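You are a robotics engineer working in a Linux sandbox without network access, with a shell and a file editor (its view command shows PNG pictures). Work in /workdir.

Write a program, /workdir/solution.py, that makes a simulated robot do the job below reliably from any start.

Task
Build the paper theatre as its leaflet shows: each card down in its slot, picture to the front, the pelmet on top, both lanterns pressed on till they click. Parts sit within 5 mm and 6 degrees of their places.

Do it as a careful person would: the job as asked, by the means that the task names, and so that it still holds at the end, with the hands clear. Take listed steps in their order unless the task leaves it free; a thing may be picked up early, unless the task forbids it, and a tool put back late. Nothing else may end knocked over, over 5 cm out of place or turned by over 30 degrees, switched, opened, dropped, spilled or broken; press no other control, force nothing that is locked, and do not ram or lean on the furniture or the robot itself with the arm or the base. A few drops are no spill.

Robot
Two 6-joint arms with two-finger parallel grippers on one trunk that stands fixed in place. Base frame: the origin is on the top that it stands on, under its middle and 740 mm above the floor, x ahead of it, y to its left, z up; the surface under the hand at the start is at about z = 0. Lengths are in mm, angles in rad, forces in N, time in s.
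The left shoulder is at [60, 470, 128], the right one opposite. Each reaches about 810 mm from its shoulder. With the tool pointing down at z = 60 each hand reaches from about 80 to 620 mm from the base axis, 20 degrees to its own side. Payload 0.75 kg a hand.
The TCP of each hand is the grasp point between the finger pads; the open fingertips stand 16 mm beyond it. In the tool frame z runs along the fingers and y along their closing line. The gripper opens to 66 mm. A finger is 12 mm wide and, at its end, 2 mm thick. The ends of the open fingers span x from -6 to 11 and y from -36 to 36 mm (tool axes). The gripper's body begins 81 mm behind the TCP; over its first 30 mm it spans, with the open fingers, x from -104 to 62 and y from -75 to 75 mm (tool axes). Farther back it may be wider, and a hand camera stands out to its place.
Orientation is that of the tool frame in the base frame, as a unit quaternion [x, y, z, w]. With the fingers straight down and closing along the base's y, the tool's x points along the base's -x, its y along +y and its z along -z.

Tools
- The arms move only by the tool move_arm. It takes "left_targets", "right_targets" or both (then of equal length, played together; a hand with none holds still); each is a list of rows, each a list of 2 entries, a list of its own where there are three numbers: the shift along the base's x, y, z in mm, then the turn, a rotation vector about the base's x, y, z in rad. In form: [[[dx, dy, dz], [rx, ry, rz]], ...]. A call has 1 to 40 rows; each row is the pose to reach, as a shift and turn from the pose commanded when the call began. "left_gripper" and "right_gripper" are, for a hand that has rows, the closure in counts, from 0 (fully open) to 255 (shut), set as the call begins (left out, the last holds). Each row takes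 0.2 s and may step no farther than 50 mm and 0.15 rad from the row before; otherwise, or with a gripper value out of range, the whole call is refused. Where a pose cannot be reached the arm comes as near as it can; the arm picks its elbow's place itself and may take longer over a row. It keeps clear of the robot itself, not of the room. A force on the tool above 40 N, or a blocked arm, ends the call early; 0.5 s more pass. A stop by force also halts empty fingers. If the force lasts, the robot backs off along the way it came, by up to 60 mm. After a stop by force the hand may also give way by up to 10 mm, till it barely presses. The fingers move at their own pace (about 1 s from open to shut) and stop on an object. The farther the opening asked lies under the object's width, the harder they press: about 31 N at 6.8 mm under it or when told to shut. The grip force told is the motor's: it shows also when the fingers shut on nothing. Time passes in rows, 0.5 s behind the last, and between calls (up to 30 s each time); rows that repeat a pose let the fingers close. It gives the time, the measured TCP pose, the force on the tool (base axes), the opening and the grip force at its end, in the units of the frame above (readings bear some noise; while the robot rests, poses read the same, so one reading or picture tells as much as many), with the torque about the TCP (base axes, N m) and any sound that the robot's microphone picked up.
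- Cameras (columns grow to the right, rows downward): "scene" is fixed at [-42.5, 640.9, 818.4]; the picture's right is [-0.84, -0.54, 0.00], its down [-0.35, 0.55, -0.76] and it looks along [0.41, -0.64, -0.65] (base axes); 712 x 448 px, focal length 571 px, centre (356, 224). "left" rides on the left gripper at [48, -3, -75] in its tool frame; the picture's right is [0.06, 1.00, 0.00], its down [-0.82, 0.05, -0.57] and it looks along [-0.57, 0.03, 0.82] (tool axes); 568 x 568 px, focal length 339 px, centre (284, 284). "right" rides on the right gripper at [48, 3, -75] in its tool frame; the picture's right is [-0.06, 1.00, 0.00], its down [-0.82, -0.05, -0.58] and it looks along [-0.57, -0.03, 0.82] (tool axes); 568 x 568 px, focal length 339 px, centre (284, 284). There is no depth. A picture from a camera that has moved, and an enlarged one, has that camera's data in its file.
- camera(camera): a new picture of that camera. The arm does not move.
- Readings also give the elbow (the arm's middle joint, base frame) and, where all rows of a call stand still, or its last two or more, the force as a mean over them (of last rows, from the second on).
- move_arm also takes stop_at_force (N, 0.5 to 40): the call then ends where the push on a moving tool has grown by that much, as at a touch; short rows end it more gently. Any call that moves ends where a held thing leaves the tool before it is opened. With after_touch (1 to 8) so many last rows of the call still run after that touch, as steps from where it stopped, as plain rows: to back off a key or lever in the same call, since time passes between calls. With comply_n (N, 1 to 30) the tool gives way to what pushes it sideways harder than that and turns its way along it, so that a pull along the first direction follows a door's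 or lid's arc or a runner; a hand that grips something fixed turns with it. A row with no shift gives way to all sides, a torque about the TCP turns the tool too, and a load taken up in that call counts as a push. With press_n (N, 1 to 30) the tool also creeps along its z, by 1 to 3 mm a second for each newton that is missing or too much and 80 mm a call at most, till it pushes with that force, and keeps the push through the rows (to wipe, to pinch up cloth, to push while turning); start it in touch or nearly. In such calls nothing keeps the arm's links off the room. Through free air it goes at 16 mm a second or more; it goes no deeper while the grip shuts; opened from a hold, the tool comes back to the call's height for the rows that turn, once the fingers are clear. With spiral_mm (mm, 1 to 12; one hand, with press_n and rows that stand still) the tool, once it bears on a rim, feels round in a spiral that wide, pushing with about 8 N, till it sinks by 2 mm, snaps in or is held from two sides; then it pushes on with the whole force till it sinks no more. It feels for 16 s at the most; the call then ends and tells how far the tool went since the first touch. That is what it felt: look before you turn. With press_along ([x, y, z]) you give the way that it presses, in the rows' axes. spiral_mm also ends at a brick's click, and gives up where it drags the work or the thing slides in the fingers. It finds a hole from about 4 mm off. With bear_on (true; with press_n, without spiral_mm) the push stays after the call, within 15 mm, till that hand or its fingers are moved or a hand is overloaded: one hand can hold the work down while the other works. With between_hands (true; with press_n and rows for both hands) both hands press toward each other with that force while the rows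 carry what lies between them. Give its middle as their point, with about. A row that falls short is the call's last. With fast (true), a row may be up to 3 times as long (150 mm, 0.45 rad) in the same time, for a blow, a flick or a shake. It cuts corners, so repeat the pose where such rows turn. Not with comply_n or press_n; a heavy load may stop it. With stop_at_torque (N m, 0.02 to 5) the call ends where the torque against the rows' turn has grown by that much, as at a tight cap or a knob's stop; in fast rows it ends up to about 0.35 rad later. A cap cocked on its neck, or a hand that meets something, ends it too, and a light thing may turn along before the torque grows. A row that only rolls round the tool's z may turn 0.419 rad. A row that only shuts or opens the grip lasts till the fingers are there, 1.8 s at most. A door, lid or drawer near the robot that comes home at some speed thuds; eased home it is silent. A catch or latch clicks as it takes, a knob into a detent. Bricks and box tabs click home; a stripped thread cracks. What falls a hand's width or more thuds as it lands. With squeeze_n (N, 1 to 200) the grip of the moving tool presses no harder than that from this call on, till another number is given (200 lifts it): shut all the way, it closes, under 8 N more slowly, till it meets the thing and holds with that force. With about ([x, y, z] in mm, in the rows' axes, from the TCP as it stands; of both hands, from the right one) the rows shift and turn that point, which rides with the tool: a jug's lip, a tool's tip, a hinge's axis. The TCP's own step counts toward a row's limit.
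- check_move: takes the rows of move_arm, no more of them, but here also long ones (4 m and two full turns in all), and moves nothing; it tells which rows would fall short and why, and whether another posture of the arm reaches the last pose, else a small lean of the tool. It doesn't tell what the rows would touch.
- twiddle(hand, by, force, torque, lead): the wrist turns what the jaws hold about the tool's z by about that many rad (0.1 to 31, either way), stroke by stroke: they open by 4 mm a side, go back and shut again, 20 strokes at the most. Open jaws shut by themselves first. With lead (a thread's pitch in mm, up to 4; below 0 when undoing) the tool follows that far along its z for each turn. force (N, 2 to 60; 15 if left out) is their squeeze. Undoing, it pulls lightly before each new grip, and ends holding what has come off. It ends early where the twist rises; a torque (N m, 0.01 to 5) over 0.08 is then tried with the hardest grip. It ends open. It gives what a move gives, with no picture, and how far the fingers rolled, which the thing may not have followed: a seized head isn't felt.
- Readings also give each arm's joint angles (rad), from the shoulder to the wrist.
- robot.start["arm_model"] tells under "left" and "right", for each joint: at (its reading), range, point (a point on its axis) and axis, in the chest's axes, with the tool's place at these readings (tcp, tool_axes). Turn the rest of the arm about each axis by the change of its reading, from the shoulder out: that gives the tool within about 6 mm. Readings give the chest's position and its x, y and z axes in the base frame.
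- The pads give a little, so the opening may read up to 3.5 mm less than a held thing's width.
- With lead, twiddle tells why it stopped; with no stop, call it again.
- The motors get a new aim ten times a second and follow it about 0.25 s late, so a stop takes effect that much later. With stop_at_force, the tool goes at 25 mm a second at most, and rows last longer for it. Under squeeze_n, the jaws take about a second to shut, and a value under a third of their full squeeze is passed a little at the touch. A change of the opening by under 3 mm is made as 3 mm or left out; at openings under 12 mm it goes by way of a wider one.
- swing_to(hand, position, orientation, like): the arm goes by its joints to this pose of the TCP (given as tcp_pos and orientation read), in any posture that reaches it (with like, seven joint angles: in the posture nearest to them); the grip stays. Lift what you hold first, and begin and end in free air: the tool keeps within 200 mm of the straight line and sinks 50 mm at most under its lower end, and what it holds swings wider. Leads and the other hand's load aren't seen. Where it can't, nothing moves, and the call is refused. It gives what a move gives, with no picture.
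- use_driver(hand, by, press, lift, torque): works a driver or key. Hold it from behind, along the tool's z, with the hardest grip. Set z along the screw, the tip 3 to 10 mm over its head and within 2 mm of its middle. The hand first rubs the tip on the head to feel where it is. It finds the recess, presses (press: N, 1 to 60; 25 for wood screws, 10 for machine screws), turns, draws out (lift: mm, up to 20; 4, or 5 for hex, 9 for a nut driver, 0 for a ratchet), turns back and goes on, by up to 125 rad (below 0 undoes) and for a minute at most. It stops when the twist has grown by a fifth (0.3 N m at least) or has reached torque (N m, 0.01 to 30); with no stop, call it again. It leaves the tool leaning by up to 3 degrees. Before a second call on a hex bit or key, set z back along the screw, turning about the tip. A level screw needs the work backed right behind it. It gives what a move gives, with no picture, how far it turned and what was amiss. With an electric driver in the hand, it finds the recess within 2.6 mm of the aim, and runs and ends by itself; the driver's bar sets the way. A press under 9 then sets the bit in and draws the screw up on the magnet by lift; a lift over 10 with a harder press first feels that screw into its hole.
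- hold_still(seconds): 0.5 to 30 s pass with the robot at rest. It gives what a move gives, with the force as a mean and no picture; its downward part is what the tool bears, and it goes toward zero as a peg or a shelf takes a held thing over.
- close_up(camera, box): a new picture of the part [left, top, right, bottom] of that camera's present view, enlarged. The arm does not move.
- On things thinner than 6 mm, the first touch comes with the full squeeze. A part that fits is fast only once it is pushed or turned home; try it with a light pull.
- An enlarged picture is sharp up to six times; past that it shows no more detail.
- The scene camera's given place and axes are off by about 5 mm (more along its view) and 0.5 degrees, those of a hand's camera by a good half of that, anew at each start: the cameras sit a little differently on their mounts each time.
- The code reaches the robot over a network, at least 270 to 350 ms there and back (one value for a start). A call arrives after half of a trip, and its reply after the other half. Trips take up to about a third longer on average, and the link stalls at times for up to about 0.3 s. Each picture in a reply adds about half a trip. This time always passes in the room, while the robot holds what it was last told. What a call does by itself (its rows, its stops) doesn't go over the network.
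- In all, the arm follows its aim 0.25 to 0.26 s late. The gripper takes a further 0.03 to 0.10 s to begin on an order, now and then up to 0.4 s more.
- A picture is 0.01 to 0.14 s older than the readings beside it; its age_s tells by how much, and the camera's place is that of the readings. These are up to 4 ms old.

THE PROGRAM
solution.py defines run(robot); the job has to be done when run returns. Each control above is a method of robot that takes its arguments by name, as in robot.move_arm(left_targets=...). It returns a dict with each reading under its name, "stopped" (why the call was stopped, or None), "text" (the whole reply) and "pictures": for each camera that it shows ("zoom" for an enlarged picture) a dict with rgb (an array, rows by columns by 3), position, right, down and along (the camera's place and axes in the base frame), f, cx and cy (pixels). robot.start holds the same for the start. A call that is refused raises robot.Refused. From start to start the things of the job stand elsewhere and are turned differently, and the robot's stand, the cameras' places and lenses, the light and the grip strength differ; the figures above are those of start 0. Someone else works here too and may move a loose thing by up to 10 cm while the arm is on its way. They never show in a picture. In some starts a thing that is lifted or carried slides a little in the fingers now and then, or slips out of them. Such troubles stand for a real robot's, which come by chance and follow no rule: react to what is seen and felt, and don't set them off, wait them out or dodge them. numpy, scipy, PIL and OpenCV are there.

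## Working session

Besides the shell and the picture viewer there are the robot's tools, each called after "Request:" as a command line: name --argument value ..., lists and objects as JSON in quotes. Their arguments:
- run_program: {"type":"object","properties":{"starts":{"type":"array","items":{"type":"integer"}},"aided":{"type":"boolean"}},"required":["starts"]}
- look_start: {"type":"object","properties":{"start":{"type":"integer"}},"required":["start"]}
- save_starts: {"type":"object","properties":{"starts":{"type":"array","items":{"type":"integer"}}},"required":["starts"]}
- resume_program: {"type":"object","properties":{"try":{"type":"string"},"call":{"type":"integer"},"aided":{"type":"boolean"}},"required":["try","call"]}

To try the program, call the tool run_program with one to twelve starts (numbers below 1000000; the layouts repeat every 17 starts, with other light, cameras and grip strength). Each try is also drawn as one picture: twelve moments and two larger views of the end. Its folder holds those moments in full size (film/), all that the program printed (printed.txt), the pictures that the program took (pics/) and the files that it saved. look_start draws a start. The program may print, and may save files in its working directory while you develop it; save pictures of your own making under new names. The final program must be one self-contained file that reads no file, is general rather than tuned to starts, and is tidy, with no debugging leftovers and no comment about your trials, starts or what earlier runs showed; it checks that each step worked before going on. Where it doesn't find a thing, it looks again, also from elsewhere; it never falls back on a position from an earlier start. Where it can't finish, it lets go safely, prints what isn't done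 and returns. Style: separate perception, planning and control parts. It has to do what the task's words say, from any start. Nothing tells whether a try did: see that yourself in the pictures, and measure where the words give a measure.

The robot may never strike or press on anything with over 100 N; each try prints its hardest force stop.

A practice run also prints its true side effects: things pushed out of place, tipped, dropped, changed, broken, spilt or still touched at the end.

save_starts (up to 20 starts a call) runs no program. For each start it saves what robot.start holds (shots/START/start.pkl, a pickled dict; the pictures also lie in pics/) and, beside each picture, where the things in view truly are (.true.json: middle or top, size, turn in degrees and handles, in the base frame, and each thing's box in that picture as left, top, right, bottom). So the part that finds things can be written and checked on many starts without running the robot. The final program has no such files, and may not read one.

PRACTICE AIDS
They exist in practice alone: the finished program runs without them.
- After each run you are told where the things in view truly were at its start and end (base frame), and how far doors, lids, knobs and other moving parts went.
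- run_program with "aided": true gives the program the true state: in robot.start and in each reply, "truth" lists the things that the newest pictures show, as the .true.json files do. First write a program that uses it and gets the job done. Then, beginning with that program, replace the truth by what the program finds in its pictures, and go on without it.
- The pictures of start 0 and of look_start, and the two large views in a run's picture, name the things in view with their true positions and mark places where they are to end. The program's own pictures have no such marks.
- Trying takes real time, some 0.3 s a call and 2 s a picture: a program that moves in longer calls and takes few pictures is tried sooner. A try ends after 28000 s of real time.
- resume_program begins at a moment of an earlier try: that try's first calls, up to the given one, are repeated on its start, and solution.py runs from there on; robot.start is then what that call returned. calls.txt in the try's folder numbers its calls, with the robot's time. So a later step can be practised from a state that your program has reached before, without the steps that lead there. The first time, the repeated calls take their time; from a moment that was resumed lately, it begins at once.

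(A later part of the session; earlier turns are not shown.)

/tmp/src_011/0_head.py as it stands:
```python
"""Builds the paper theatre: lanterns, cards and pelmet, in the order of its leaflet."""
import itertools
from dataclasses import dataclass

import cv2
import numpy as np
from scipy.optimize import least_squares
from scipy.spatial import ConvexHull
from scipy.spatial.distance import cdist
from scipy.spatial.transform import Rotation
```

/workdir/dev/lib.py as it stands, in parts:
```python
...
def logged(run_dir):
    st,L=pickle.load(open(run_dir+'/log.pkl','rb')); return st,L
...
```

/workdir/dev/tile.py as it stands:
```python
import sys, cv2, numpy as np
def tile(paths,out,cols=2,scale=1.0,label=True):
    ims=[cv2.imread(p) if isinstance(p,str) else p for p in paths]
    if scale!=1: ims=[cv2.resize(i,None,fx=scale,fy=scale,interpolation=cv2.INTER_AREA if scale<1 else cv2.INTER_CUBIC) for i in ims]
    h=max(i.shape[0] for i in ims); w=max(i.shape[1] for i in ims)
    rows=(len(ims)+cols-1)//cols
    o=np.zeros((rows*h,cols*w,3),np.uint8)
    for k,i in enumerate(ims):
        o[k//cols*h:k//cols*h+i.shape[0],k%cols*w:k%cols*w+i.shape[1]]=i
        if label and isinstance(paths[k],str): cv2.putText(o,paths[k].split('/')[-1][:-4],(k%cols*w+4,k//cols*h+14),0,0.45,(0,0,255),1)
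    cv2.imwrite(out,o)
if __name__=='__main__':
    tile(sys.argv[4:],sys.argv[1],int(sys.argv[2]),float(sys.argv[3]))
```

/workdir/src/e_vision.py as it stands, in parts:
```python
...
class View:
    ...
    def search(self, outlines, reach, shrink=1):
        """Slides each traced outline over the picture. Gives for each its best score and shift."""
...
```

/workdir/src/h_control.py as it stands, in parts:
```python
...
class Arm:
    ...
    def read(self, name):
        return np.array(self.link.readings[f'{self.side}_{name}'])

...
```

```bash
cd /workdir && grep -v "    trim\|calibrate\|rack " runs/023_start1/notes.txt | awk '!/    lower/ || (n++%1==0)' | cut -c1-330 | head -120
```

```text
[40]   lantern [ 295.47 -418.37   23.  ] [0. 0. 1.] -0.58
[40]   lantern [ 252.42 -397.     23.  ] [0. 0. 1.] 0.79
[40]   lantern [ 281.58 -355.23   24.  ] [-0.99  0.11  0.  ] -0.11
[40]   lantern [ 236.85 -332.77   23.  ] [0. 0. 1.] 0.74
[40]   lantern [ 280.72 -377.5    24.  ] [-0.98  0.18  0.  ] -0.41
[40]   lantern [ 295.4  -355.74   24.  ] [-0.14 -0.99  0.  ] -0.37
[40]   lantern [ 282.12 -306.83   24.  ] [-1.   -0.07  0.  ] -0.47
[40]   lantern [ 281.93 -331.06   24.  ] [-1.    0.08  0.  ] -0.42
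[40]   lantern [ 413.29 -289.43   24.  ] [1.  0.1 0. ] 0.02
[40] plan lantern right tilt 0.00 56.00
[44]   lantern [ 236.73 -332.39   23.  ] [0. 0. 1.] 0.92
[46]     lower [ 0.19  1.43 25.9 ] 0.22 [-0.2  1.8  6.7]
[47]     lower [ 0.54  0.79 23.3 ] 0.61 [0.3 1.4 7.7]
[48]     lower [-0.37 -0.18 20.7 ] 1.02 [0.3 2.  8.2]
[49]     lower [-0.35  0.1  17.2 ] 0.52 [1.7 1.5 8.3]
[50]     lower [ 0.39  0.14 13.91] 0.23 [0.  1.5 7.9]
[51]     lower [ 0.83 -0.07 10.61] -0.07 [0.  2.7 7.2]
[52]     lower [ 0.12 -1.21  7.41] -0.27 [2.8 0.6 7.1]
[53]     lower [-0.09 -0.9   4.19] -0.49 [1.2 0.  7.6]
[54]     lower [ 0.45 -0.23  1.79] 0.10 [1.3 0.5 6.7]
[55]     lower [-0.59 -0.36 -0.51] 0.59 [ 2.  -0.1  6.6]
[56] gripped 14.80 [ 0.46 -0.61  1.05 -0.13 -0.54 -0.31]
[59]   stage [ 0.74 -1.18 -0.85 -0.1   0.13 -0.08] 0.94 282
[61]   own [-1.13  1.01 -0.24 -0.01  0.07  0.01] 0.88 92
[62]   held [ 0.83 -1.22  0.05 -2.58  0.    0.  ] 0.89
[66]     lower [ 1.11  0.16 11.49] 2.99 [ 5.6 10.6  1.6]
[67]     lower [ 0.94 -0.22  9.06] 4.88 [4.4 8.6 2.3]
[68]     lower [ 0.79 -0.27  6.85] 6.97 [3.  8.1 3.3]
[68] PEG 0 0 [-0.4  -0.2   6.81] [ 0.79 -0.25  0.85]
[73]     lower [ 0.66 -0.36  9.32] 0.93 [-3.8 -7.   3.1]
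[74]     lower [1.8  1.56 7.5 ] 3.43 [1.3 3.2 7. ]
[75]     lower [1.92 1.53 5.67] 5.92 [ 2.   3.9 12.9]
[75] PEG 1.50 0 [ 1.   -0.51  6.71] [ 3.38  1.56 -0.32]
[79]     lower [-0.18 -0.02  8.19] 0.34 [1.8 3.  6.9]
[80]     lower [-0.02  0.64  5.49] 1.98 [ 3.7  8.2 13.2]
[81]     lower [0.06 1.84 4.44] 5.27 [ 3.2  8.7 15.2]
[81] PEG 0 1.50 [0.18 2.15 6.19] [ 0.01  3.34 -1.56]
[85]     lower [ 0.98 -2.08  7.29] 0.68 [ 0.7 -1.   5.3]
[86]     lower [ 0.76 -1.36  5.79] 3.47 [ 0.5 -3.7 10.6]
[87]     lower [1.37 0.08 5.26] 7.23 [ 3.1  3.  18. ]
[87] PEG -1.50 0 [-1.24 -3.17  4.89] [-0.14  0.1  -0.73]
[92]     lower [ 1.02 -0.05  6.93] -0.00 [0.4 1.8 6.2]
[93]     lower [ 1.09 -0.25  5.63] 3.00 [ 3.1  4.4 13.3]
[94]     lower [1.49 0.59 5.  ] 6.67 [ 2.2  5.2 17.7]
[94] PEG 0 -1.50 [ 0.09 -1.9   5.23] [ 1.47 -0.88 -1.  ]
[99]     lower [-1.3   1.34  8.42] 1.20 [1.9 2.6 6.6]
[100]     lower [-1.02  1.79  4.34] 1.45 [ 1.3  2.7 10.1]
[101]     lower [-0.94  1.27  0.71] 2.15 [1.7 4.1 5.3]
[101] PEG 0 0 [-0.13  0.77  5.53] [-0.97  1.25 -5.29]
[103] PRESS 12 {} [-0.78  0.99 -8.39] [-0.44  0.13 -0.02] [ 0.1  0.5 17.6] None {} angles: [1.129, 0.367, 0.0, 1.71, 0.068, 1.014, -0.44] | right_elbow: [130.1, -323.1, 387.1] | right joints allow a turn about the tool's z of: [3.491, -2.618] | chest position: [0.1, 0.0, 128.0] | chest axes: [[1.0, 0.0, 0.0001], [0.0, 1.0, 0.0],
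[105] PRESS 20 {} [ -0.4    1.88 -11.83] [-0.85  0.19 -0.06] [ 0.6  0.6 24.8] None {} 37, 0.0, 1.719, 0.07, 0.995, -0.44] | right_elbow: [130.1, -322.0, 386.0] | right joints allow a turn about the tool's z of: [3.491, -2.618] | chest position: [0.1, 0.0, 128.0] | chest axes: [[1.0, 0.0, 0.0002], [0.0, 1.0, -0.0001], [-0.0002, 0
[107] PRESS 30 {} [ -0.35   2.13 -11.98] [-1.26  0.26 -0.16] [-1.3 -4.4 36.4] None {} 1.127, 0.367, 0.0, 1.724, 0.072, 0.986, -0.445] | right_elbow: [130.0, -322.8, 386.9] | right joints allow a turn about the tool's z of: [3.491, -2.618] | chest position: [0.1, 0.0, 128.0] | chest axes: [[1.0, 0.0, 0.0003], [0.0, 1.0, -0.0001],
[113]   lantern [ 252.98 -396.74   23.  ] [0. 0. 1.] 0.85
[113]   lantern [ 275.33 -289.81   24.  ] [-0.8 -0.6  0. ] -0.68
[113]   lantern [ 284.33 -354.82   24.  ] [-0.99 -0.12  0.  ] -0.39
[113] plan lantern right tilt 0.00 77.00
[117]   lantern [ 252.53 -396.73   23.  ] [0. 0. 1.] 0.97
[119]     lower [ 1.96 -0.59 28.36] 0.81 [11.   6.9  0.3]
[120]     lower [ 0.12 -1.55 26.47] 1.91 [10.3  6.   1.1]
[121]     lower [ 1.97 -0.88 25.42] 3.86 [ 5.4 -0.4  6. ]
[122]     lower [ 1.25 -0.44 22.9 ] 4.34 [ 3.1 -0.5  6.7]
[123]     lower [ 1.43 -0.24 20.98] 5.42 [1.  1.  9.1]
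[124]     lower [ 0.86 -0.55 17.68] 5.12 [ 2.5 -0.2  8. ]
[125]     lower [ 0.05 -0.06 14.98] 5.42 [ 1.9 -0.4  8.2]
[126]     lower [-0.49  0.03 12.18] 5.62 [1.5 1.5 7.4]
[127]     lower [-0.38  0.75  8.97] 5.42 [ 1.3 -0.4  7.8]
[128]     lower [0.01 0.74 5.57] 5.02 [1.1 0.8 7.7]
[129]     lower [0.27 0.62 2.39] 4.83 [0.1 1.7 9.1]
[130]     lower [-0.34  0.15 -0.73] 4.72 [0.7 1.7 7.8]
[131] gripped 14.80 [ 0.54 -0.16  0.93 -1.01  1.65 -0.6 ]
[134]   stage [ 0.77 -2.06 -1.3  -0.14  0.3   0.06] 0.93 328
[136]   own [-1.96  3.13  0.02 -0.01  0.03  0.09] 0.81 94
[137]   held [ 0.77 -1.73  0.36 -2.83  0.    0.  ] 0.83
[139]     lower [ 0.45 -0.51  9.22] 1.98 [ 5.5 12.3  0.3]
[140]     lower [0.36 1.13 7.95] 4.42 [4.6 9.  2. ]
[141]     lower [-0.1   1.06  6.23] 6.40 [4.  8.4 3.2]
[141] PEG 0 0 [-0.1  -0.25  4.95] [-0.12  1.05  0.23]
[147]     lower [1.61 0.67 8.58] 1.70 [-3.2 -4.3  3.2]
[148]     lower [2.67 2.01 6.95] 3.78 [0.3 1.4 6.3]
[149]     lower [2.92 3.06 5.95] 6.50 [ 3.1  5.6 12.4]
[149] PEG 1.50 0 [ 1.63 -0.71  4.59] [ 4.36  3.11 -0.05]
[153]     lower [0.33 0.45 6.74] -0.48 [2.2 2.2 6.9]
[154]     lower [0.42 0.8  5.54] 2.04 [ 1.4  4.9 13.9]
[155]     lower [0.72 1.72 4.67] 4.89 [ 0.1  2.1 15. ]
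[155] PEG 0 1.50 [0.15 1.45 4.95] [ 0.69  3.23 -1.33]
[159]     lower [0.57 0.65 9.28] 0.50 [2.1 1.8 7.3]
[160]     lower [ 0.15 -0.31  5.68] 0.61 [-0.2  0.3  5.6]
[161]     lower [ 0.05 -0.    5.38] 4.02 [ 1.6  1.3 16.8]
[162]     lower [-0.14  2.42  4.14] 6.48 [ 1.3  0.7 21.1]
[162] PEG -1.50 0 [-1.38  0.18  6.48] [-1.68  2.42 -1.86]
[167]     lower [ 1.13 -0.47  9.54] 1.61 [-0.1  2.5  6.5]
[168]     lower [ 1.15 -0.94  5.46] 1.22 [0.7 2.7 8.5]
[169]     lower [ 1.12 -0.88  5.44] 4.88 [ 1.4  1.1 16.5]
[169] PEG 0 -1.50 [-0.36 -2.09  5.62] [ 1.13 -2.36 -0.56]
[173]     lower [ 1.29  1.45 10.13] 1.10 [-4.9 -9.7  0.3]
[174]     lower [1.26 1.45 7.13] 1.83 [-2.7 -6.6  3.7]
[175]     lower [2.07 3.45 5.9 ] 4.33 [1.1 0.8 6.1]
[176]     lower [1.48 3.29 3.28] 5.44 [ 4.5  5.4 15.2]
[176] PEG 1.80 1.80 [2.15 1.03 6.76] [ 3.22  5.11 -2.71]
[178] PRESS 12 {'spiral_mm': 4} [  0.46   9.15 -10.88] [-1.67  0.76 -0.24] [-1.1 -2.1  0.1] stopped in row 12 (right hand): it sank and bears again, or is held from two sides; the commanded pose is now the measured one {}  the first touch: [-3.3, 3.6, -8.3] | chest position: [0.1, 0.0, 128.0] | chest axes: [[1.0, 0.0, 0.0], [0.0
[180] PRESS 20 {} [  2.96  13.42 -10.85] [-3.31  1.69 -0.1 ] [ 0.8 -1.6 25.4] None {} [1.047, 0.183, 0.0, 2.011, 0.101, 0.806, -0.55] | right_elbow: [117.0, -371.9, 412.2] | right joints allow a turn about the tool's z of: [3.491, -2.443] | chest position: [0.1, 0.0, 128.0] | chest axes: [[1.0, 0.0, 0.0002], [0.0, 1.0, -0.0001],
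[182] PRESS 30 {} [  4.2   15.78 -10.81] [-4.12  2.   -0.27] [-2.5 -3.2  1.1] stopped in row 8 (right hand): the force on the tool passed its limit at 44 N (the readings are from after the stop); the commanded pose is now the measured one {} es: [[1.0, 0.0, 0.0001], [0.0, 1.0, 0.0], [-0.0001, 0.0, 1.0]] | stops so far: 1, the ha
[186] plan left curtain right tilt 0.00 137.00
[190]     lower [ 0.56  1.06 30.19] 0.16 [ 2.7 -1.2  5.9]
[191]     lower [ 0.16  1.27 27.69] 1.30 [1.7 0.7 7.3]
[192]     lower [-0.77  1.11 22.69] -0.06 [2.5 0.2 6.6]
[193]     lower [ 0.21  1.22 19.89] 0.78 [2.2 1.5 7. ]
[194]     lower [-0.46  0.31 15.91] 0.44 [1.7 0.8 6.5]
[195]     lower [ 0.97  0.47 11.89] 0.07 [3.1 1.3 7.2]
[196]     lower [-0.42 -0.41  7.89] -0.29 [3.  2.2 7.8]
[197]     lower [0.82 0.06 3.97] -0.57 [1.4 1.6 7.5]
[198]     lower [-0.43 -0.54  0.8 ] -0.11 [2.1 1.8 6.9]
[199] gripped 2.00 [ 0.5   0.68 -0.34 -0.22 -0.52 -0.4 ]
[202]   plane [ 1.06 -0.34 -0.43] 0.73 181
[203]   stage [-1.   -0.73 -1.05 -0.03  0.1   0.52] 0.91 340
[205]   own [-0.99  1.53 -0.14 -0.02  0.05 -0.05] 0.86 143
[206]   held [ 0.   -0.68 -1.09 -0.12  0.    0.  ] 0.98
[208]     lower [-0.36  0.26  4.81] 0.13 [-0.3 -0.2  4.9]
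[209]     lower [-0.38  0.63  2.19] 2.24 [ 2.3  4.7 10.9]
[210]     lower [-0.36 -0.14 -1.58] 1.66 [1.8 3.5 8. ]
```

```bash
cd /workdir && for s in 14 15; do echo == $s; grep "PEG\|PRESS\|MISHAP\|righting\|held\|gripped\|own" runs/023_start$s/notes.txt | cut -c1-125 | head -42; done; python3 - <<'E'
exec(open('dev/lib.py').read())
import re
for s in (1,14,15):
    st,L=logged(f'runs/023_start{s}')
    keys=set()
    for i,(n,a,r) in enumerate(L,1):
        keys|=set(r)
        for l in r['text'].split('\n'):
            if re.search('sound|click|hear|thud',l): print(s,i,l[:200])
print(keys)
print([r['text'] for n,a,r in L if 'press_n' in a][1][:700])
E
```

```text
== 14
[56] gripped 14.80 [-0.26  0.41  2.22  0.39  0.07 -0.23]
[61]   own [-2.42  2.5   0.82 -0.01  0.02  0.12] 0.89 92
[62]   held [ 0.19 -1.08 -0.48 -4.25  0.    0.  ] 0.87
[66] PEG 0 0 [-0.14 -0.02  6.95] [0.82 0.69 5.03]
[73] PEG 1.50 0 [ 1.93 -1.39  6.63] [ 2.35  0.95 -0.87]
[82] PEG 0 1.50 [-0.56  3.65  4.56] [-1.16  4.42 -2.04]
[89] PEG -1.50 0 [-1.69  0.23  4.72] [-0.6   0.65 -1.05]
[96] PEG 0 -1.50 [ 0.   -2.93  4.18] [ 1.17  0.38 -2.03]
[102] PEG 0 0 [-0.43  0.09  5.05] [ 0.55  2.03 -2.53]
[104] PRESS 12 {} [ 0.14  2.95 -7.74] [-0.83  0.62 -0.03] [ 1.4  5.1 17.2] None {} s: [1.173, 0.367, 0.0, 1.726, -0.042, 0.95
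[106] PRESS 20 {} [  0.32   4.28 -11.  ] [-1.38  0.72  0.1 ] [-3.  -0.6 24.9] None {} .173, 0.37, 0.0, 1.733, -0.042, 0.93, -
[108] PRESS 30 {} [  1.12   5.84 -10.97] [-1.94  0.97  0.13] [-3.  -3.4 36.3] None {} 173, 0.367, 0.0, 1.738, -0.042, 0.916, 
[114] righting [ 166.45 -205.54    0.7 ] [-0.   -0.09  1.  ]
[117] MISHAP a lantern is not where it was
[121] righting [ 166.45 -205.54    0.7 ] [-0.   -0.09  1.  ]
[124] MISHAP a lantern is not where it was
[127] righting [ 166.45 -205.54    0.7 ] [-0.   -0.09  1.  ]
[130] MISHAP a lantern is not where it was
[133] righting [ 166.45 -205.54    0.7 ] [-0.   -0.09  1.  ]
[136] MISHAP a lantern is not where it was
[139] righting [ 166.45 -205.54    0.7 ] [-0.   -0.09  1.  ]
[142] MISHAP a lantern is not where it was
[145] righting [ 166.45 -205.54    0.7 ] [-0.   -0.09  1.  ]
[148] MISHAP a lantern is not where it was
[151] righting [ 166.45 -205.54    0.7 ] [-0.   -0.09  1.  ]
[154] MISHAP a lantern is not where it was
[157] righting [ 166.45 -205.54    0.7 ] [-0.   -0.09  1.  ]
[160] MISHAP a lantern is not where it was
== 15
[55] gripped 15.00 [ 0.18  0.29  0.56  0.31 -0.31 -0.3 ]
[60]   own [-1.58  0.78  0.   -0.01  0.06 -0.01] 0.90 100
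[61]   held [-2.27 -0.91 -0.61 -2.43  0.    0.  ] 0.87
[65] PEG 0 0 [-0.11 -1.78  5.25] [1.01 0.23 3.17]
[72] PEG 1.50 0 [ 1.6  -2.19  3.85] [ 2.7   1.71 -1.29]
[79] PEG 0 1.50 [-0.49  1.58  4.55] [-0.37  1.29 -6.54]
[85] PEG -1.50 0 [-1.04  0.97  7.43] [-1.82  0.82  1.57]
[91] PEG 0 -1.50 [-0.22 -2.3   5.89] [ 0.39 -1.27 -1.44]
[99] PEG 0 0 [0.25 2.42 6.7 ] [-0.46  0.94 -7.05]
[101] PRESS 12 {} [ -0.23   1.57 -10.8 ] [-1.43  0.32  0.11] [-1.2 -1.  16.3] None {} .066, 0.997, -0.433] | right_elbow: [12
[103] PRESS 20 {} [  0.07   2.63 -13.22] [-1.76  0.47 -0.08] [ 0.2  2.3 23.6] None {} .984, -0.436] | right_elbow: [129.9, -3
[105] PRESS 30 {} [  0.04   2.89 -13.26] [-2.15  0.55 -0.17] [-0.8 -2.2 37. ] None {} .974, -0.438] | right_elbow: [129.0, -3
[111] righting [ 186.4  -115.21    8.  ] [-1.  0.  0.]
[124] gripped 14.60 [ 0.13  0.13  1.9   0.14 -0.46 -0.13]
[139] righting [ 177.94 -214.59    0.7 ] [-0.   -0.09  1.  ]
[142] MISHAP a lantern is not where it was
[151] righting [ 177.94 -214.59    0.7 ] [-0.   -0.09  1.  ]
[154] MISHAP a lantern is not where it was
[163] righting [ 177.94 -214.59    0.7 ] [-0.   -0.09  1.  ]
[166] MISHAP a lantern is not where it was
[175] righting [ 177.94 -214.59    0.7 ] [-0.   -0.09  1.  ]
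[178] MISHAP a lantern is not where it was
[187] righting [ 177.94 -214.59    0.7 ] [-0.   -0.09  1.  ]
[190] MISHAP a lantern is not where it was
[199] righting [ 177.94 -214.59    0.7 ] [-0.   -0.09  1.  ]
[202] MISHAP a lantern is not where it was
[211] righting [ 177.94 -214.59    0.7 ] [-0.   -0.09  1.  ]
[214] MISHAP a lantern is not where it was
1 105 heard: snap
{'left_joint angles', 'head pan, tilt', 'taken', 'left_tcp_pos', 'chest position', 'stopped', 'right_orientation', 'right_tcp_pos', 'left_elbow', 'chest axes', 'right_elbow', 'pictures', 'clock', 'left_gripper_force', "right joints allow a turn about the tool's z of", 'left_gripper_width', 'left_moment', '4.98 times; it has an f, cx and cy of its own', 'right_gripper_width', 'left_mean force', 'text', 'left_orientation', 'right_joint angles', 'right_gripper_force', 'right_moment', 'left_contact_force', '5.03 times; it has an f, cx and cy of its own', "left joints allow a turn about the tool's z of", 'right_mean force', 'right_contact_force'}
clock: 232.2
left_tcp_pos: [124.1, 55.3, 171.0]
left_orientation: [-0.043, 0.929, -0.355, 0.096]
left_contact_force: [-0.9, -1.0, 0.3]
left_mean force: [0.26, -1.04, -0.11]
left_moment: [0.0, 0.01, -0.04]
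left_gripper_width: 66.0
left_gripper_force: 0.1
left_joint angles: [1.492, -0.166, 0.0, 2.138, -0.365, 0.456, 1.854]
left_elbow: [60.8, 461.1, 434.0]
right_tcp_pos: [237.1, -71.9, 39.8]
right_orientation: [-0.69, 0.722, 0.039, 0.022]
right_contact_force: [0.2, 2.3, 23.6]
right_mean force: [0.62, 1.65, 23.61]
right_moment: [-0.71, 0.24, 0.11]
right_gripper_width: 14.0
right_gripper_force: 27.6
right_joint angles: [1.126, 0.361, 0.0, 1.73, 0.07, 0.984, -0.436]
right_elbow: [129.9, -324.1, 38
```

```bash
cd /workdir && ls && wc -l src/*.py && cat src/0_head.py src/a_geometry.py src/d_kit.py
```

```text
dev
pics
runs
shots
solution.py
src
start0
view
   11 src/0_head.py
   56 src/a_geometry.py
   41 src/b_chain.py
   74 src/c_solid.py
  182 src/d_kit.py
  160 src/e_vision.py
  213 src/f_percept.py
   97 src/f_percept2.py
  306 src/g_plan.py
  167 src/h_control.py
  122 src/i_crew.py
  315 src/j_job.py
 1744 total
"""Builds the paper theatre: lanterns, cards and pelmet, in the order of its leaflet."""
import functools
import itertools
from dataclasses import dataclass

import cv2
import numpy as np
from scipy.optimize import least_squares, minimize
from scipy.spatial import ConvexHull
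from scipy.spatial.distance import cdist
from scipy.spatial.transform import Rotation
# ======================================================================================================
# Geometry: poses are 4 x 4 matrices, lengths in mm, angles in rad
# ======================================================================================================

X, Y, Z = np.eye(3)


def turn(rotvec):
    return cv2.Rodrigues(np.asarray(rotvec, float))[0]


def rotvec_of(rotation):
    return Rotation.from_matrix(rotation).as_rotvec()


def pose(position=(0, 0, 0), rotation=np.eye(3)):
    matrix = np.eye(4)
    matrix[:3, :3], matrix[:3, 3] = rotation, position
    return matrix


def twist(six):
    """The pose given by a shift and a rotation vector."""
    return pose(six[:3], turn(six[3:]))


def inverse(matrix):
    return pose(-matrix[:3, :3].T @ matrix[:3, 3], matrix[:3, :3].T)


def apply(matrix, points):
    return np.asarray(points, float) @ matrix[:3, :3].T + matrix[:3, 3]


def nudged(matrix, six):
    """The pose shifted along, and turned about, the outer frame's axes."""
    return pose(matrix[:3, 3] + six[:3], turn(six[3:]) @ matrix[:3, :3])


def shifted(matrix, shift):
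    return pose(matrix[:3, 3] + shift, matrix[:3, :3])


def gap(start, end):
    """The nudge that leads from one pose to another."""
    return np.r_[end[:3, 3] - start[:3, 3], rotvec_of(end[:3, :3] @ start[:3, :3].T)]


def unit(vectors):
    vectors = np.asarray(vectors, float)
    return vectors / np.maximum(np.linalg.norm(vectors, axis=-1, keepdims=True), 1e-9)


def spread(shift, angle_deg):
    """Six standard deviations: of a shift in mm and of a turn in degrees."""
    return np.r_[np.broadcast_to(shift, 3), np.radians(np.broadcast_to(angle_deg, 3))].astype(float)
# ======================================================================================================
# The kit and the hand. A card's frame lies at the middle of its shoulders, with its picture toward -x.
# Outlines are given as (right, up) on the picture; a board's frame lies at the middle of its top.
# ======================================================================================================

TAB_DEPTH = 12.0
STAGE_TOP, RACK_TOP = 22.0, 16.0


def on_face(line, x):
    return np.array([(x, -right, up) for right, up in line], float)


def closed(line):
    return line + line[:1]


def symmetric(right_half):
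    return closed(right_half + [(-right, up) for right, up in right_half[::-1]])


def grass(half_width):
    return [(half_width, 0), (half_width, 3), (half_width - 4, 5.2)]


def star(right, up, radius):
    angles = np.arange(11) * np.pi / 5
    return list([right, up] + np.c_[np.sin(angles), np.cos(angles)] * radius * np.resize([1, 0.42], (11, 1)))


def ring(radius, height):
    angles = np.arange(32) * np.pi / 16
    return np.c_[radius * np.cos(angles), radius * np.sin(angles), np.full(32, height)]


class Card:
    """A kind of card: its painted outlines, the length of its tab and where fingertips may take it."""
    foot, depth = -Z * TAB_DEPTH, TAB_DEPTH    # its lowest point, and how far that goes in
    tilts, yaws = np.radians(range(0, 49, 8)), [0.0]

    def __init__(self, name, paint, tab, grips, thickness=3.0, green=False):
        self.name, self.tab, self.grips, self.thickness = name, tab, on_face(grips, 0), thickness
        self.green = green    # whether its outlines show best in the green of a picture
        self.opening = thickness + 11
        outline = np.vstack(paint)
        self.height = outline[:, 1].max()
        self.edges = Edges.of([on_face(line, -self.thickness / 2) for line in paint], np.ptp(outline, axis=0).sum() / 70)
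        faces = np.r_[on_face(outline, -self.thickness / 2), on_face(outline, self.thickness / 2)]
        self.solid = Solid.round(faces)
        self.skin = np.r_[self.solid.skin(8), box([0], [-tab / 2, 0, tab / 2], [-TAB_DEPTH])]
        tab_line = [(-tab / 2, 0), (-tab / 2, -TAB_DEPTH), (tab / 2, -TAB_DEPTH), (tab / 2, 0)]
        self.border = Edges.of([on_face(line, 0) for line in (paint[0], tab_line)], 0.5).points


FLOWER_BED = Card('flower bed', [symmetric([
    (56, 0), (56, 11), (53.6, 15.7), (48, 17.8), (42.7, 16), (39.5, 18.8), (36, 19.7), (32.5, 18.8), (29.4, 16.1),
    (24, 17.8), (18.6, 16.1), (15.5, 18.8), (12, 19.7), (8.5, 18.8), (5.4, 16.1), (1.5, 17.6)])],
    90, [(0, 7), (-24, 7), (24, 7)])
GOOSE = Card('goose', [
    [(-5, 5.8), (-12, 5.2), (-16, 3), (-16, 0)] + grass(16) + [(3, 5.9), (2.9, 11.6), (5, 12.4), (9.7, 15.6), (12.1, 21),
     (12.6, 27), (11.6, 34), (11.3, 41), (11.9, 45), (18.4, 46.4), (13.2, 48.9), (11.7, 51.4), (8.8, 52.4), (5.3, 50.7),
     (3.2, 47), (3.4, 38), (3, 30.6), (1.4, 27.8), (-4, 26.6), (-12, 26.3), (-18.6, 27.1), (-16.3, 20.4), (-12.2, 15.1),
     (-4.9, 11.6), (-5, 5.8)],
    closed([(-13, 23.6), (-9, 18.5), (-4, 16.3), (0, 16), (3.5, 18), (5, 21.3), (2, 23.5), (-4, 24.7)]),
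    [(1.1, 11.3), (1.1, 5.9), (-3.1, 5.9), (-3.1, 11.3)]],
    24, [(7.5, 30)])
OWL = Card('owl', [symmetric(grass(16) + [
    (6.1, 5.7), (6.1, 9.4), (10, 12.5), (12.6, 17.2), (14.5, 15.9), (17.5, 16), (19.2, 19.5), (18.7, 24), (16.3, 29),
    (12.8, 31.2), (10.8, 35.2), (6.8, 39.2), (1.1, 53.3), (2.4, 55.5), (1.2, 57.7)])],
    26, [(0, 32)])
CAKE = Card('cake', [symmetric([
    (13, 0), (13, 3), (3, 3), (3, 11.8), (20, 11.8), (20, 15), (17, 15), (17, 29.7), (12, 29.7), (12, 42.7),
    (7.5, 42.7), (7.5, 52.7), (1.3, 52.7), (1.3, 62), (2, 65.5), (0.7, 68.5)])],
    20, [(0, 38)])
HILLS = Card('hills', [closed([
    (-84, 0), (84, 0), (84, 38.7), (73, 42.2), (60, 44.8), (45, 45.8), (30, 44.7), (16, 41.5), (4, 37), (-6, 44),
    (-17, 49.3), (-30, 52.8), (-42, 53.7), (-56, 52.5), (-70, 48.2), (-84, 40)])],
    130, [(-40, 36), (42, 30), (-60, 34), (62, 28)])
FIR = Card('fir tree', [symmetric(grass(16.2) + [
    (3, 6), (3, 15.3), (22.6, 16.8), (11.2, 34.2), (19.2, 35), (9.9, 51.5), (15.2, 52.2), (7.8, 67.8), (10.7, 68.3),
    (0.1, 99.8)])],
    28, [(0, 72)])
BLOSSOM = Card('blossom tree', [closed([(-4.7, 5.9), (-10.2, 5.2), (-14.2, 3), (-14.2, 0)] + grass(14.2) + [
    (4.7, 5.9), (3.2, 20), (3.1, 50.4), (9.3, 50), (14.3, 51.8), (17.8, 57), (17.8, 62.7), (14.7, 68.3), (14.2, 76),
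    (15.8, 79.5), (16.2, 85.2), (13, 90.4), (7.4, 93.3), (2.4, 92.5), (-1.9, 89.9), (-7.6, 90), (-11.9, 88.8),
    (-15.9, 85.2), (-16.9, 79.5), (-15.2, 74), (-14.9, 67), (-17.8, 60.8), (-17.6, 55.2), (-14.4, 50.2), (-8.8, 48),
    (-3.1, 49), (-3.2, 20)])],
    22, [(0, 74), (0, 80)])
SKY = Card('night sky', [symmetric([(84, 0), (84, 111), (82, 116), (77, 118)])], 150, [(0, 98), (-45, 98), (45, 98)])
DRAPE = [(-11.2, 0), (11.2, 0), (9.5, 12), (7, 25), (3, 36), (2.4, 40), (2.7, 44), (5.5, 51), (13, 66), (20, 84),
         (24.5, 98), (26.6, 109), (26.8, 122), (-11.2, 122)]
LEFT_CURTAIN = Card('left curtain', [closed(DRAPE)], 18, [(5, 102)])
RIGHT_CURTAIN = Card('right curtain', [closed([(-right, up) for right, up in DRAPE[::-1]])], 18, [(-5, 102)])
PELMET = Card('pelmet', [
    symmetric([(100, -9.4), (100, 14), (43, 14), (38, 20.3), (30, 25), (20, 28), (8, 29.8)]),
    [(100, 9.8), (-100, 9.8)], [(-100, 12.4), (100, 12.4)], star(22, 17, 3.5), star(-22, 17, 3.5)],
    200, [(0, 8)], 11.0, green=True)
PELMET_SLOT, PELMET_PLACE = (-35, 0, 0), (-60, 0, LEFT_CURTAIN.height)


class Lantern:
    """Its frame lies at the middle of its base, with z toward its cap."""
    name, thickness, opening, height = 'lantern', 16.0, 28.0, 21.0
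    foot, depth = np.zeros(3), 8.0
    grips, tilts, yaws = [Z * 5.0], [0.0], np.radians(range(0, 360, 30))
    body = np.r_[ring(8, 0), ring(8, 14.1)]
    cap = [np.r_[ring(8, 14.1), ring(3.6, 18.5)], np.r_[ring(3.6, 18.5), ring(2, 21)]]
    solid = Solid.round(np.r_[body[::4], cap[1][32::4]])
    skin, edges = solid.corners, Edges.of([ring(9, 2), ring(9, 12)], 2)


LANTERN = Lantern()

# The leaflet's cards in its order: the kind, its rack and its slot there, and its slot on the stage.
CARD_STEPS = [
    (FLOWER_BED, 0, (-85, 0), (-36, 0)),
    (GOOSE, 0, (-35, -70), (-12, 25)),
    (OWL, 0, (-35, 70), (-12, -25)),
    (CAKE, 0, (-35, 0), (12, 0)),
    (HILLS, 0, (20, 0), (36, 0)),
    (FIR, 1, (20, 0), (12, 50)),
    (FIR, 1, (85, -75), (12, -50)),
    (BLOSSOM, 1, (20, 70), (-12, 70)),
    (BLOSSOM, 1, (20, -70), (-12, -70)),
    (SKY, 0, (85, 0), (60, 0)),
    (LEFT_CURTAIN, 1, (85, 5), (-60, 83)),
    (RIGHT_CURTAIN, 1, (85, 75), (-60, -83)),
]
PEGS = [(-60, 34), (-60, -34)]


def slot_rim(card, x, y):
    half = card.tab / 2
    sides = [[(x + sign * 2.9, y - sign * half, 0), (x + sign * 2.9, y + sign * half, 0)] for sign in (1, -1)]
    ends = [[(x + sign * across, y + sign * (half + 1.8), 0) for across in (1.5, -1.5)] for sign in (1, -1)]
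    return Edges.of(sides, 6, floor=0.55) + Edges.of(ends, 1.5, floor=0.55)


class Board:
    """The stage or a rack."""

    def __init__(self, name, depth, width, height):
        self.name, self.height = name, height
        x, y = depth / 2, width / 2
        self.rim = Edges.of([closed([(-x, -y, 0), (-x, y, 0), (x, y, 0), (x, -y, 0)])], 7)
        self.solid = Solid.round(box([-x, x], [-y, y], [-height, 0]))


STAGE = Board('stage', 150, 206, STAGE_TOP)
SLOT_RIMS = functools.reduce(Edges.__add__, [slot_rim(card, *slot) for card, _, _, slot in CARD_STEPS])
RACK = Board('rack', 200, 210, RACK_TOP)

# The hand, in the tool's frame. A finger's y is counted from its place at the opening.
FINGERTIP = np.array([2.6, -0.6, 16])
FINGER_LINES = [[(13.4, 13.6, -12), (7.9, 2.5, 14.5)], [(6, 0.05, 16), (-1.5, 0.05, 15.8)],
                [(-2.83, 0.21, 14), (-22.4, 5.62, -40)]]
FINGER = Solid.round(np.r_[box([-2.3, 7.6], [0, 2], [16]), box([-23, 21], [5.6, 25], [-40]),
                           box([-28, 28], [7, 26], [-52]), box([-22, 22], [8, 26], [-74])])
HAND_BODY = [Solid.round(box(*sides)) for sides in (
    ([-26, 24], [-77, 77], [-100, -74]), ([-112, -35], [-30, 30], [-142, -97]), ([-40, 36], [-36, 36], [-230, -100]))]
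HAND_CAMERA = Solid.round(box([20, 64], [-14, 14], [-94, -72]))
FINGER_SKIN = FINGER.skin(5)
BODY_SKIN = np.vstack([solid.skin(12) for solid in HAND_BODY + [HAND_CAMERA]])
MIRROR = np.diag([1.0, -1, 1, 1])


def finger_edges(opening):
    lines = [np.array(line) + Y * opening / 2 for line in FINGER_LINES]
    return Edges.of(lines + [apply(MIRROR, line[::-1]) for line in lines], 2)


def finger_solids(tool, opening):
    return [FINGER.moved(tool @ side @ pose(Y * opening / 2)) for side in (np.eye(4), MIRROR)]


def hand_solids(tool, opening):
    return finger_solids(tool, opening) + [solid.moved(tool) for solid in HAND_BODY + [HAND_CAMERA]]


def hand_skin(opening):
    finger = FINGER_SKIN + Y * opening / 2
    return np.r_[finger, apply(MIRROR, finger), BODY_SKIN]
```

```bash
cd /workdir && cat src/h_control.py src/i_crew.py
```

```text
# ======================================================================================================
# Control: the arms, their grippers and their cameras
# ======================================================================================================

PLAY = np.array([0.002, 0.017, 0.007, 0.002, 0.003, 0.002])   # how far friction lets each joint trail its aim
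ROW_SHIFT, ROW_TURN, MOST_ROWS = 48.0, 0.14, 40


class Link:
    """The robot and its latest readings."""

    def __init__(self, robot):
        self.robot, self.readings = robot, robot.start

    def call(self, name, **arguments):
        reply = getattr(self.robot, name)(**arguments)
        if 'left_tcp_pos' in reply:
            self.readings = reply
        return reply


def camera_pose(picture):
    axes = np.c_[picture['right'], picture['down'], picture['along']]
    return pose(picture['position'], Rotation.from_matrix(axes).as_matrix())


class Arm:
    """One arm. Its poses are true ones: it makes up for its calibration and for the friction in its joints."""

    def __init__(self, link, side):
        start = link.robot.start
        self.link, self.side = link, side
        self.chain = Chain(start['arm_model'][side], pose(start['chest position']))
        self.lens = View(start['pictures'][side], None)
        self.told_mount = inverse(self.told_tool()) @ camera_pose(start['pictures'][side])
        self.calibration = Calibration(self.chain, self.told_mount)
        self.aim = self.joints
        self.sag = np.zeros(6)

    def read(self, name):
        return np.array(self.link.readings[f'{self.side}_{name}'])

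    def told_tool(self):
        return pose(self.read('tcp_pos'), Rotation.from_quat(self.read('orientation')).as_matrix())

    def joints_for(self, told_tool):
        angles = self.read('joint angles')[self.chain.moving]
        solved = self.chain.solve(told_tool, angles)
        return angles if solved is None else solved

    @property
    def joints(self):
        return self.joints_for(self.told_tool())

    @property
    def tool(self):
        return self.calibration.tool(self.joints)

    @property
    def opening(self):
        return float(self.read('gripper_width'))

    def look(self, points=None, green=False):
        """A new view, enlarged to these points if any are given, and the joint angles that it was taken at."""
        if points is None:
            picture = self.link.call('camera', camera=self.side)['pictures'][self.side]
        else:
            pixels = self.lens.pixels(apply(inverse(self.calibration.camera(self.joints)), points))
            half = np.clip(np.ptp(pixels, axis=0).max() / 2, self.lens.size[0] / 10, self.lens.size[0] / 2)
            middle = np.clip((pixels.min(0) + pixels.max(0)) / 2, half, self.lens.size - half)
            corners = [int(value) for value in np.r_[middle - half, middle + half]]
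            picture = self.link.call('close_up', camera=self.side, box=corners)['pictures']['zoom']
        joints = self.joints_for(camera_pose(picture) @ inverse(self.told_mount))
        return View(picture, self.calibration.camera(joints), green), joints

    def rows_between(self, start, end):
        """Joint aims from one to the other, no farther apart than rows may be."""
        for count in itertools.count(1):
            aims = np.linspace(start, end, count + 1)
            tools = [self.chain.forward(aim) for aim in aims]
            steps = np.array([gap(*pair) for pair in zip(tools, tools[1:])]).reshape(-1, 2, 3)
            if (np.linalg.norm(steps, axis=2) < [ROW_SHIFT, ROW_TURN]).all():
                return list(aims[1:])

    def send(self, aims, **options):
        """Commands these joint aims, in as many calls as it takes."""
        rows = [row for start, end in zip([self.aim] + aims, aims) for row in self.rows_between(start, end)]
        for first in range(0, len(rows), MOST_ROWS):
            origin, batch = self.chain.forward(self.aim), rows[first:first + MOST_ROWS]
            targets = [gap(origin, self.chain.forward(row)).reshape(2, 3).tolist() for row in batch]
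            reply = self.link.call('move_arm', **{f'{self.side}_targets': targets}, **options)
            self.aim = self.joints if reply['stopped'] else batch[-1]
            if reply['stopped']:
                break
        return reply

    def closure(self, opening):
        if opening is None:
            return {}
        return {f'{self.side}_gripper': int(np.clip(round(255 * (1 - opening / FULL_OPENING)), 0, 255))}

    def grip(self, opening, rows=2, **options):
        self.send([self.aim] * rows, **self.closure(opening), **options)

    def drive(self, path, free=True, rest=1, **options):
        """Takes the joints through these angles, leading each by its play. In free air it learns how they sag."""
        joints, aims = self.joints, []
        lead = np.clip((self.aim - joints - self.sag) / PLAY, -1, 1)
        for goal in path:
            before, lead = lead, np.where(np.abs(goal - joints) > 0.0005, np.sign(goal - joints), lead)
            if not aims and np.abs((lead - before) * PLAY).max() > 0.01:
                aims.append(joints + self.sag + lead * PLAY)
            aims.append(goal + self.sag + lead * PLAY)
            joints = goal
        reply = self.send(aims + aims[-1:] * rest, **options)
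        if reply['stopped']:
            raise Trouble(f'the {self.side} arm was {reply["stopped"]}')
        if free:
            self.sag = self.sag + 0.7 * np.where(np.abs(lead) == 1, joints - self.joints, 0)

    def follow(self, tools, step=40.0, **options):
        """Moves the tool through these poses in straight lines."""
        self.drive(straight(self.calibration, self.joints, tools, step), **options)

    def nudge(self, point, shift, rotvec=(0, 0, 0)):
        """Shifts a point that rides with the tool. The wrist follows turns only coarsely, so none is added unasked."""
        command, jacobian = self.chain.jacobian(self.aim)
        at = self.calibration.tool(self.aim) @ pose(point)
        slopes = np.array([gap(at, self.calibration.tool(self.aim + step) @ pose(point))[:3]
                           for step in 1e-3 * np.linalg.inv(jacobian).T]).T * 1e3
        change = np.r_[np.linalg.solve(slopes[:, :3], shift - slopes[:, 3:] @ rotvec), rotvec]
        aim = self.chain.solve(nudged(command, change), self.aim)
        if aim is None:
            raise Trouble(f'the {self.side} arm cannot reach that far')
        rows = list(np.linspace(self.aim, aim, int(np.linalg.norm(shift) / 2.5) + 2)[1:])
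        return self.send(rows + [aim])

    def miss(self, tool, point):
        """The shift and turn that would bring the tool, at a point that rides with it, to this pose."""
        return gap(self.tool @ pose(point), tool @ pose(point))

    def trim(self, tool, point, across):
        """Comes down close to a pose and sets it right along one direction, by the waist, which moves most finely."""
        self.follow([shifted(tool, Z * 3)], step=12)
        tangent = unit(np.cross(Z, tool[:3, 3] - self.chain.points[0]))
        for _ in range(8):
            miss = self.miss(tool, point)
            note('    trim', miss * [1, 1, 1, 57, 57, 57])
            if np.abs(miss[3:]).max() > 0.02 or miss[2] < -3.5:
                self.nudge(point, miss[:3] * [0.8, 0.8, 0.6], miss[3:] * (np.abs(miss[3:]) > 0.012))
            elif abs(miss[:3] @ across) > 0.6:
                step = np.clip(miss[:3] @ across / (tangent @ across), -4, 4)
                self.nudge(point, tangent * (step + 0.3 * np.sign(step)))
            else:
                break

    def lower(self, point, target, slack=1.0, steer=0.0):
        """Lowers a point that rides with the tool to a target, or till it bears on something. Gives what is left."""
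        now = apply(self.tool, point)
        stride, command = max(3.0, 0.01 * np.linalg.norm(now[:2] - self.chain.points[0, :2])), now[2]
        while now[2] > target[2] + 0.8 and now[2] - command < 1.5 * slack * stride:
            step = min(stride, now[2] - target[2] + 1)
            if self.nudge(point, np.r_[steer * (target - now)[:2], -step])['stopped']:
                break
            now, command = apply(self.tool, point), command - step
            note('    lower', now - target, now[2] - command, self.read('contact_force'))
        return apply(self.tool, point)[2] - target[2]
# ======================================================================================================
# The job: both arms together, and getting to know the table
# ======================================================================================================

SURVEY_VIEWS = 7
LOOKOUTS = [('right', 290, -110), ('left', 290, 110), ('right', 330, -330), ('left', 330, 330)]


def note(*words):
    pass


class Crew:
    """Both arms, and what they know of the table."""

    def __init__(self, robot):
        link = Link(robot)
        self.arms = {side: Arm(link, side) for side in ARM_SIGN}
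        self.world = World()

    def calibrations(self):
        return {side: arm.calibration for side, arm in self.arms.items()}

    def other(self, arm):
        return self.arms['left' if arm.side == 'right' else 'right']

    def arm_beside(self, where):
        return self.arms['left' if where[1, 3] > self.world.stage.pose[1, 3] else 'right']

    def hiders(self, viewer, *without):
        """What may stand in this arm's line of sight."""
        other = self.other(viewer)
        parts = [thing.solid for thing in self.world.things if thing.board is not None and thing not in without]
        return parts + [TRUNK] + finger_solids(viewer.tool, viewer.opening) + hand_solids(other.tool, other.opening)

    def rise(self, arm):
        high = raised(arm.tool, self.world.ceiling())
        if high[2, 3] - arm.tool[2, 3] > 15:
            arm.follow([shifted(arm.tool, Z * 15), high], step=25, free=False)

    def park(self, arm):
        parked = pose([280, ARM_SIGN[arm.side] * 480, 290], np.c_[-X, Y, -Z])
        self.travel(arm, posture(arm.calibration, parked), make_way=False, rest=0)

    def travel(self, arm, goal, opening=FULL_OPENING, make_way=True, rest=4):
        """Takes an empty hand over everything to this posture; the other arm makes way if it must."""
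        path, other = route(self.world, arm.calibration, arm.joints, goal), self.other(arm)
        passed = np.vstack([arm_points(arm.calibration, joints) for joints in path[::2] + [goal]])
        if make_way and not apart(passed, arm_points(other.calibration, other.joints)):
            self.park(other)
        arm.sag = np.zeros(6)
        arm.drive(path, rest=rest, **arm.closure(opening))
        if np.abs(arm.joints - goal).max() > 0.15:
            raise Trouble(f'the {arm.side} arm did not get where it was sent')


class Survey:
    """Finds the stage, learns the arms' errors from it, and finds the racks."""

    def __init__(self, crew):
        self.crew, self.world = crew, crew.world

    def discover_stage(self):
        for side, x, y in LOOKOUTS:
            arm, near = self.crew.arms[side], placement(x, y, 0, STAGE_TOP)
            tool = looking(arm.calibration, near[:3, 3], 35 * ARM_SIGN[side], 68, 430, 8)
            self.crew.travel(arm, posture(arm.calibration, tool))
            found = discover_stage(arm.look()[0], near)
            if found is not None:
                return level(found)
        raise Trouble('the stage is nowhere in sight')

    def calibrate(self, arm, stage):
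        """Learns the arm's errors from views of the stage. Gives the stage's pose as this arm has it."""
        calibration, sightings, mounted = arm.calibration, [], False
        for goal in survey_postures(self.world, calibration, ARM_SIGN[arm.side], stage):
            self.crew.travel(arm, goal)
            view, joints = arm.look()
            mounted = mounted or calibration.learn_mount(view, arm.opening)
            view.camera = calibration.camera(joints)
            seen = sight_stage(view, stage, finger_solids(arm.tool, arm.opening)) if mounted else None
            if seen is None:
                note('not seen', mounted)
                continue
            sightings.append((joints, *seen))
            stage, misfits = calibration.learn_arm(sightings, stage)
            if len(sightings) == SURVEY_VIEWS:
                note('calibrate', arm.side, stage[:3, 3], misfits)
                return stage
        raise Trouble(f'the {arm.side} camera does not see the stage well enough')

    def find_racks(self):
        racks = {}
        for side, aside in (('left', 240), ('right', -240), ('left', 400), ('right', -400)):
            arm, near = self.crew.arms[side], self.world.stage.pose @ pose([20, aside, RACK_TOP - STAGE_TOP])
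            goal = next(vantages(self.world, arm.calibration, RACK.rim.moved(near), []), None)
            if goal is None:
                continue
            self.crew.travel(arm, goal)
            view = arm.look()[0]
            found, share, number = max([(*find_board(view, rack_edges(number), near, 160, 21), number)
                                        for number in {0, 1} - set(racks)], key=lambda entry: entry[1])
            note('rack', number, found[:3, 3], share)
            if share > 0.5:
                racks[number] = Thing(RACK, level(found, RACK_TOP))
            if len(racks) == 2:
                return racks
        raise Trouble('the racks are not in sight')

    def carry_out(self):
        world, right, left = self.world, self.crew.arms['right'], self.crew.arms['left']
        self.crew.park(left)
        stage = self.calibrate(right, self.discover_stage())
        stage_for_left = self.calibrate(left, stage)
        left.calibration.base = stage @ inverse(stage_for_left) @ left.calibration.base
        world.stage = Thing(STAGE, stage)
        world.things.append(world.stage)
        racks = self.find_racks()
        world.cards = [Thing(card, pose([*slot, 0]), racks[rack]) for card, rack, slot, _ in CARD_STEPS]
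        world.pelmet = Thing(PELMET, pose(PELMET_SLOT), racks[1])
        world.things += [racks[0], racks[1], *world.cards, world.pelmet]
        world.surveyed = True
```

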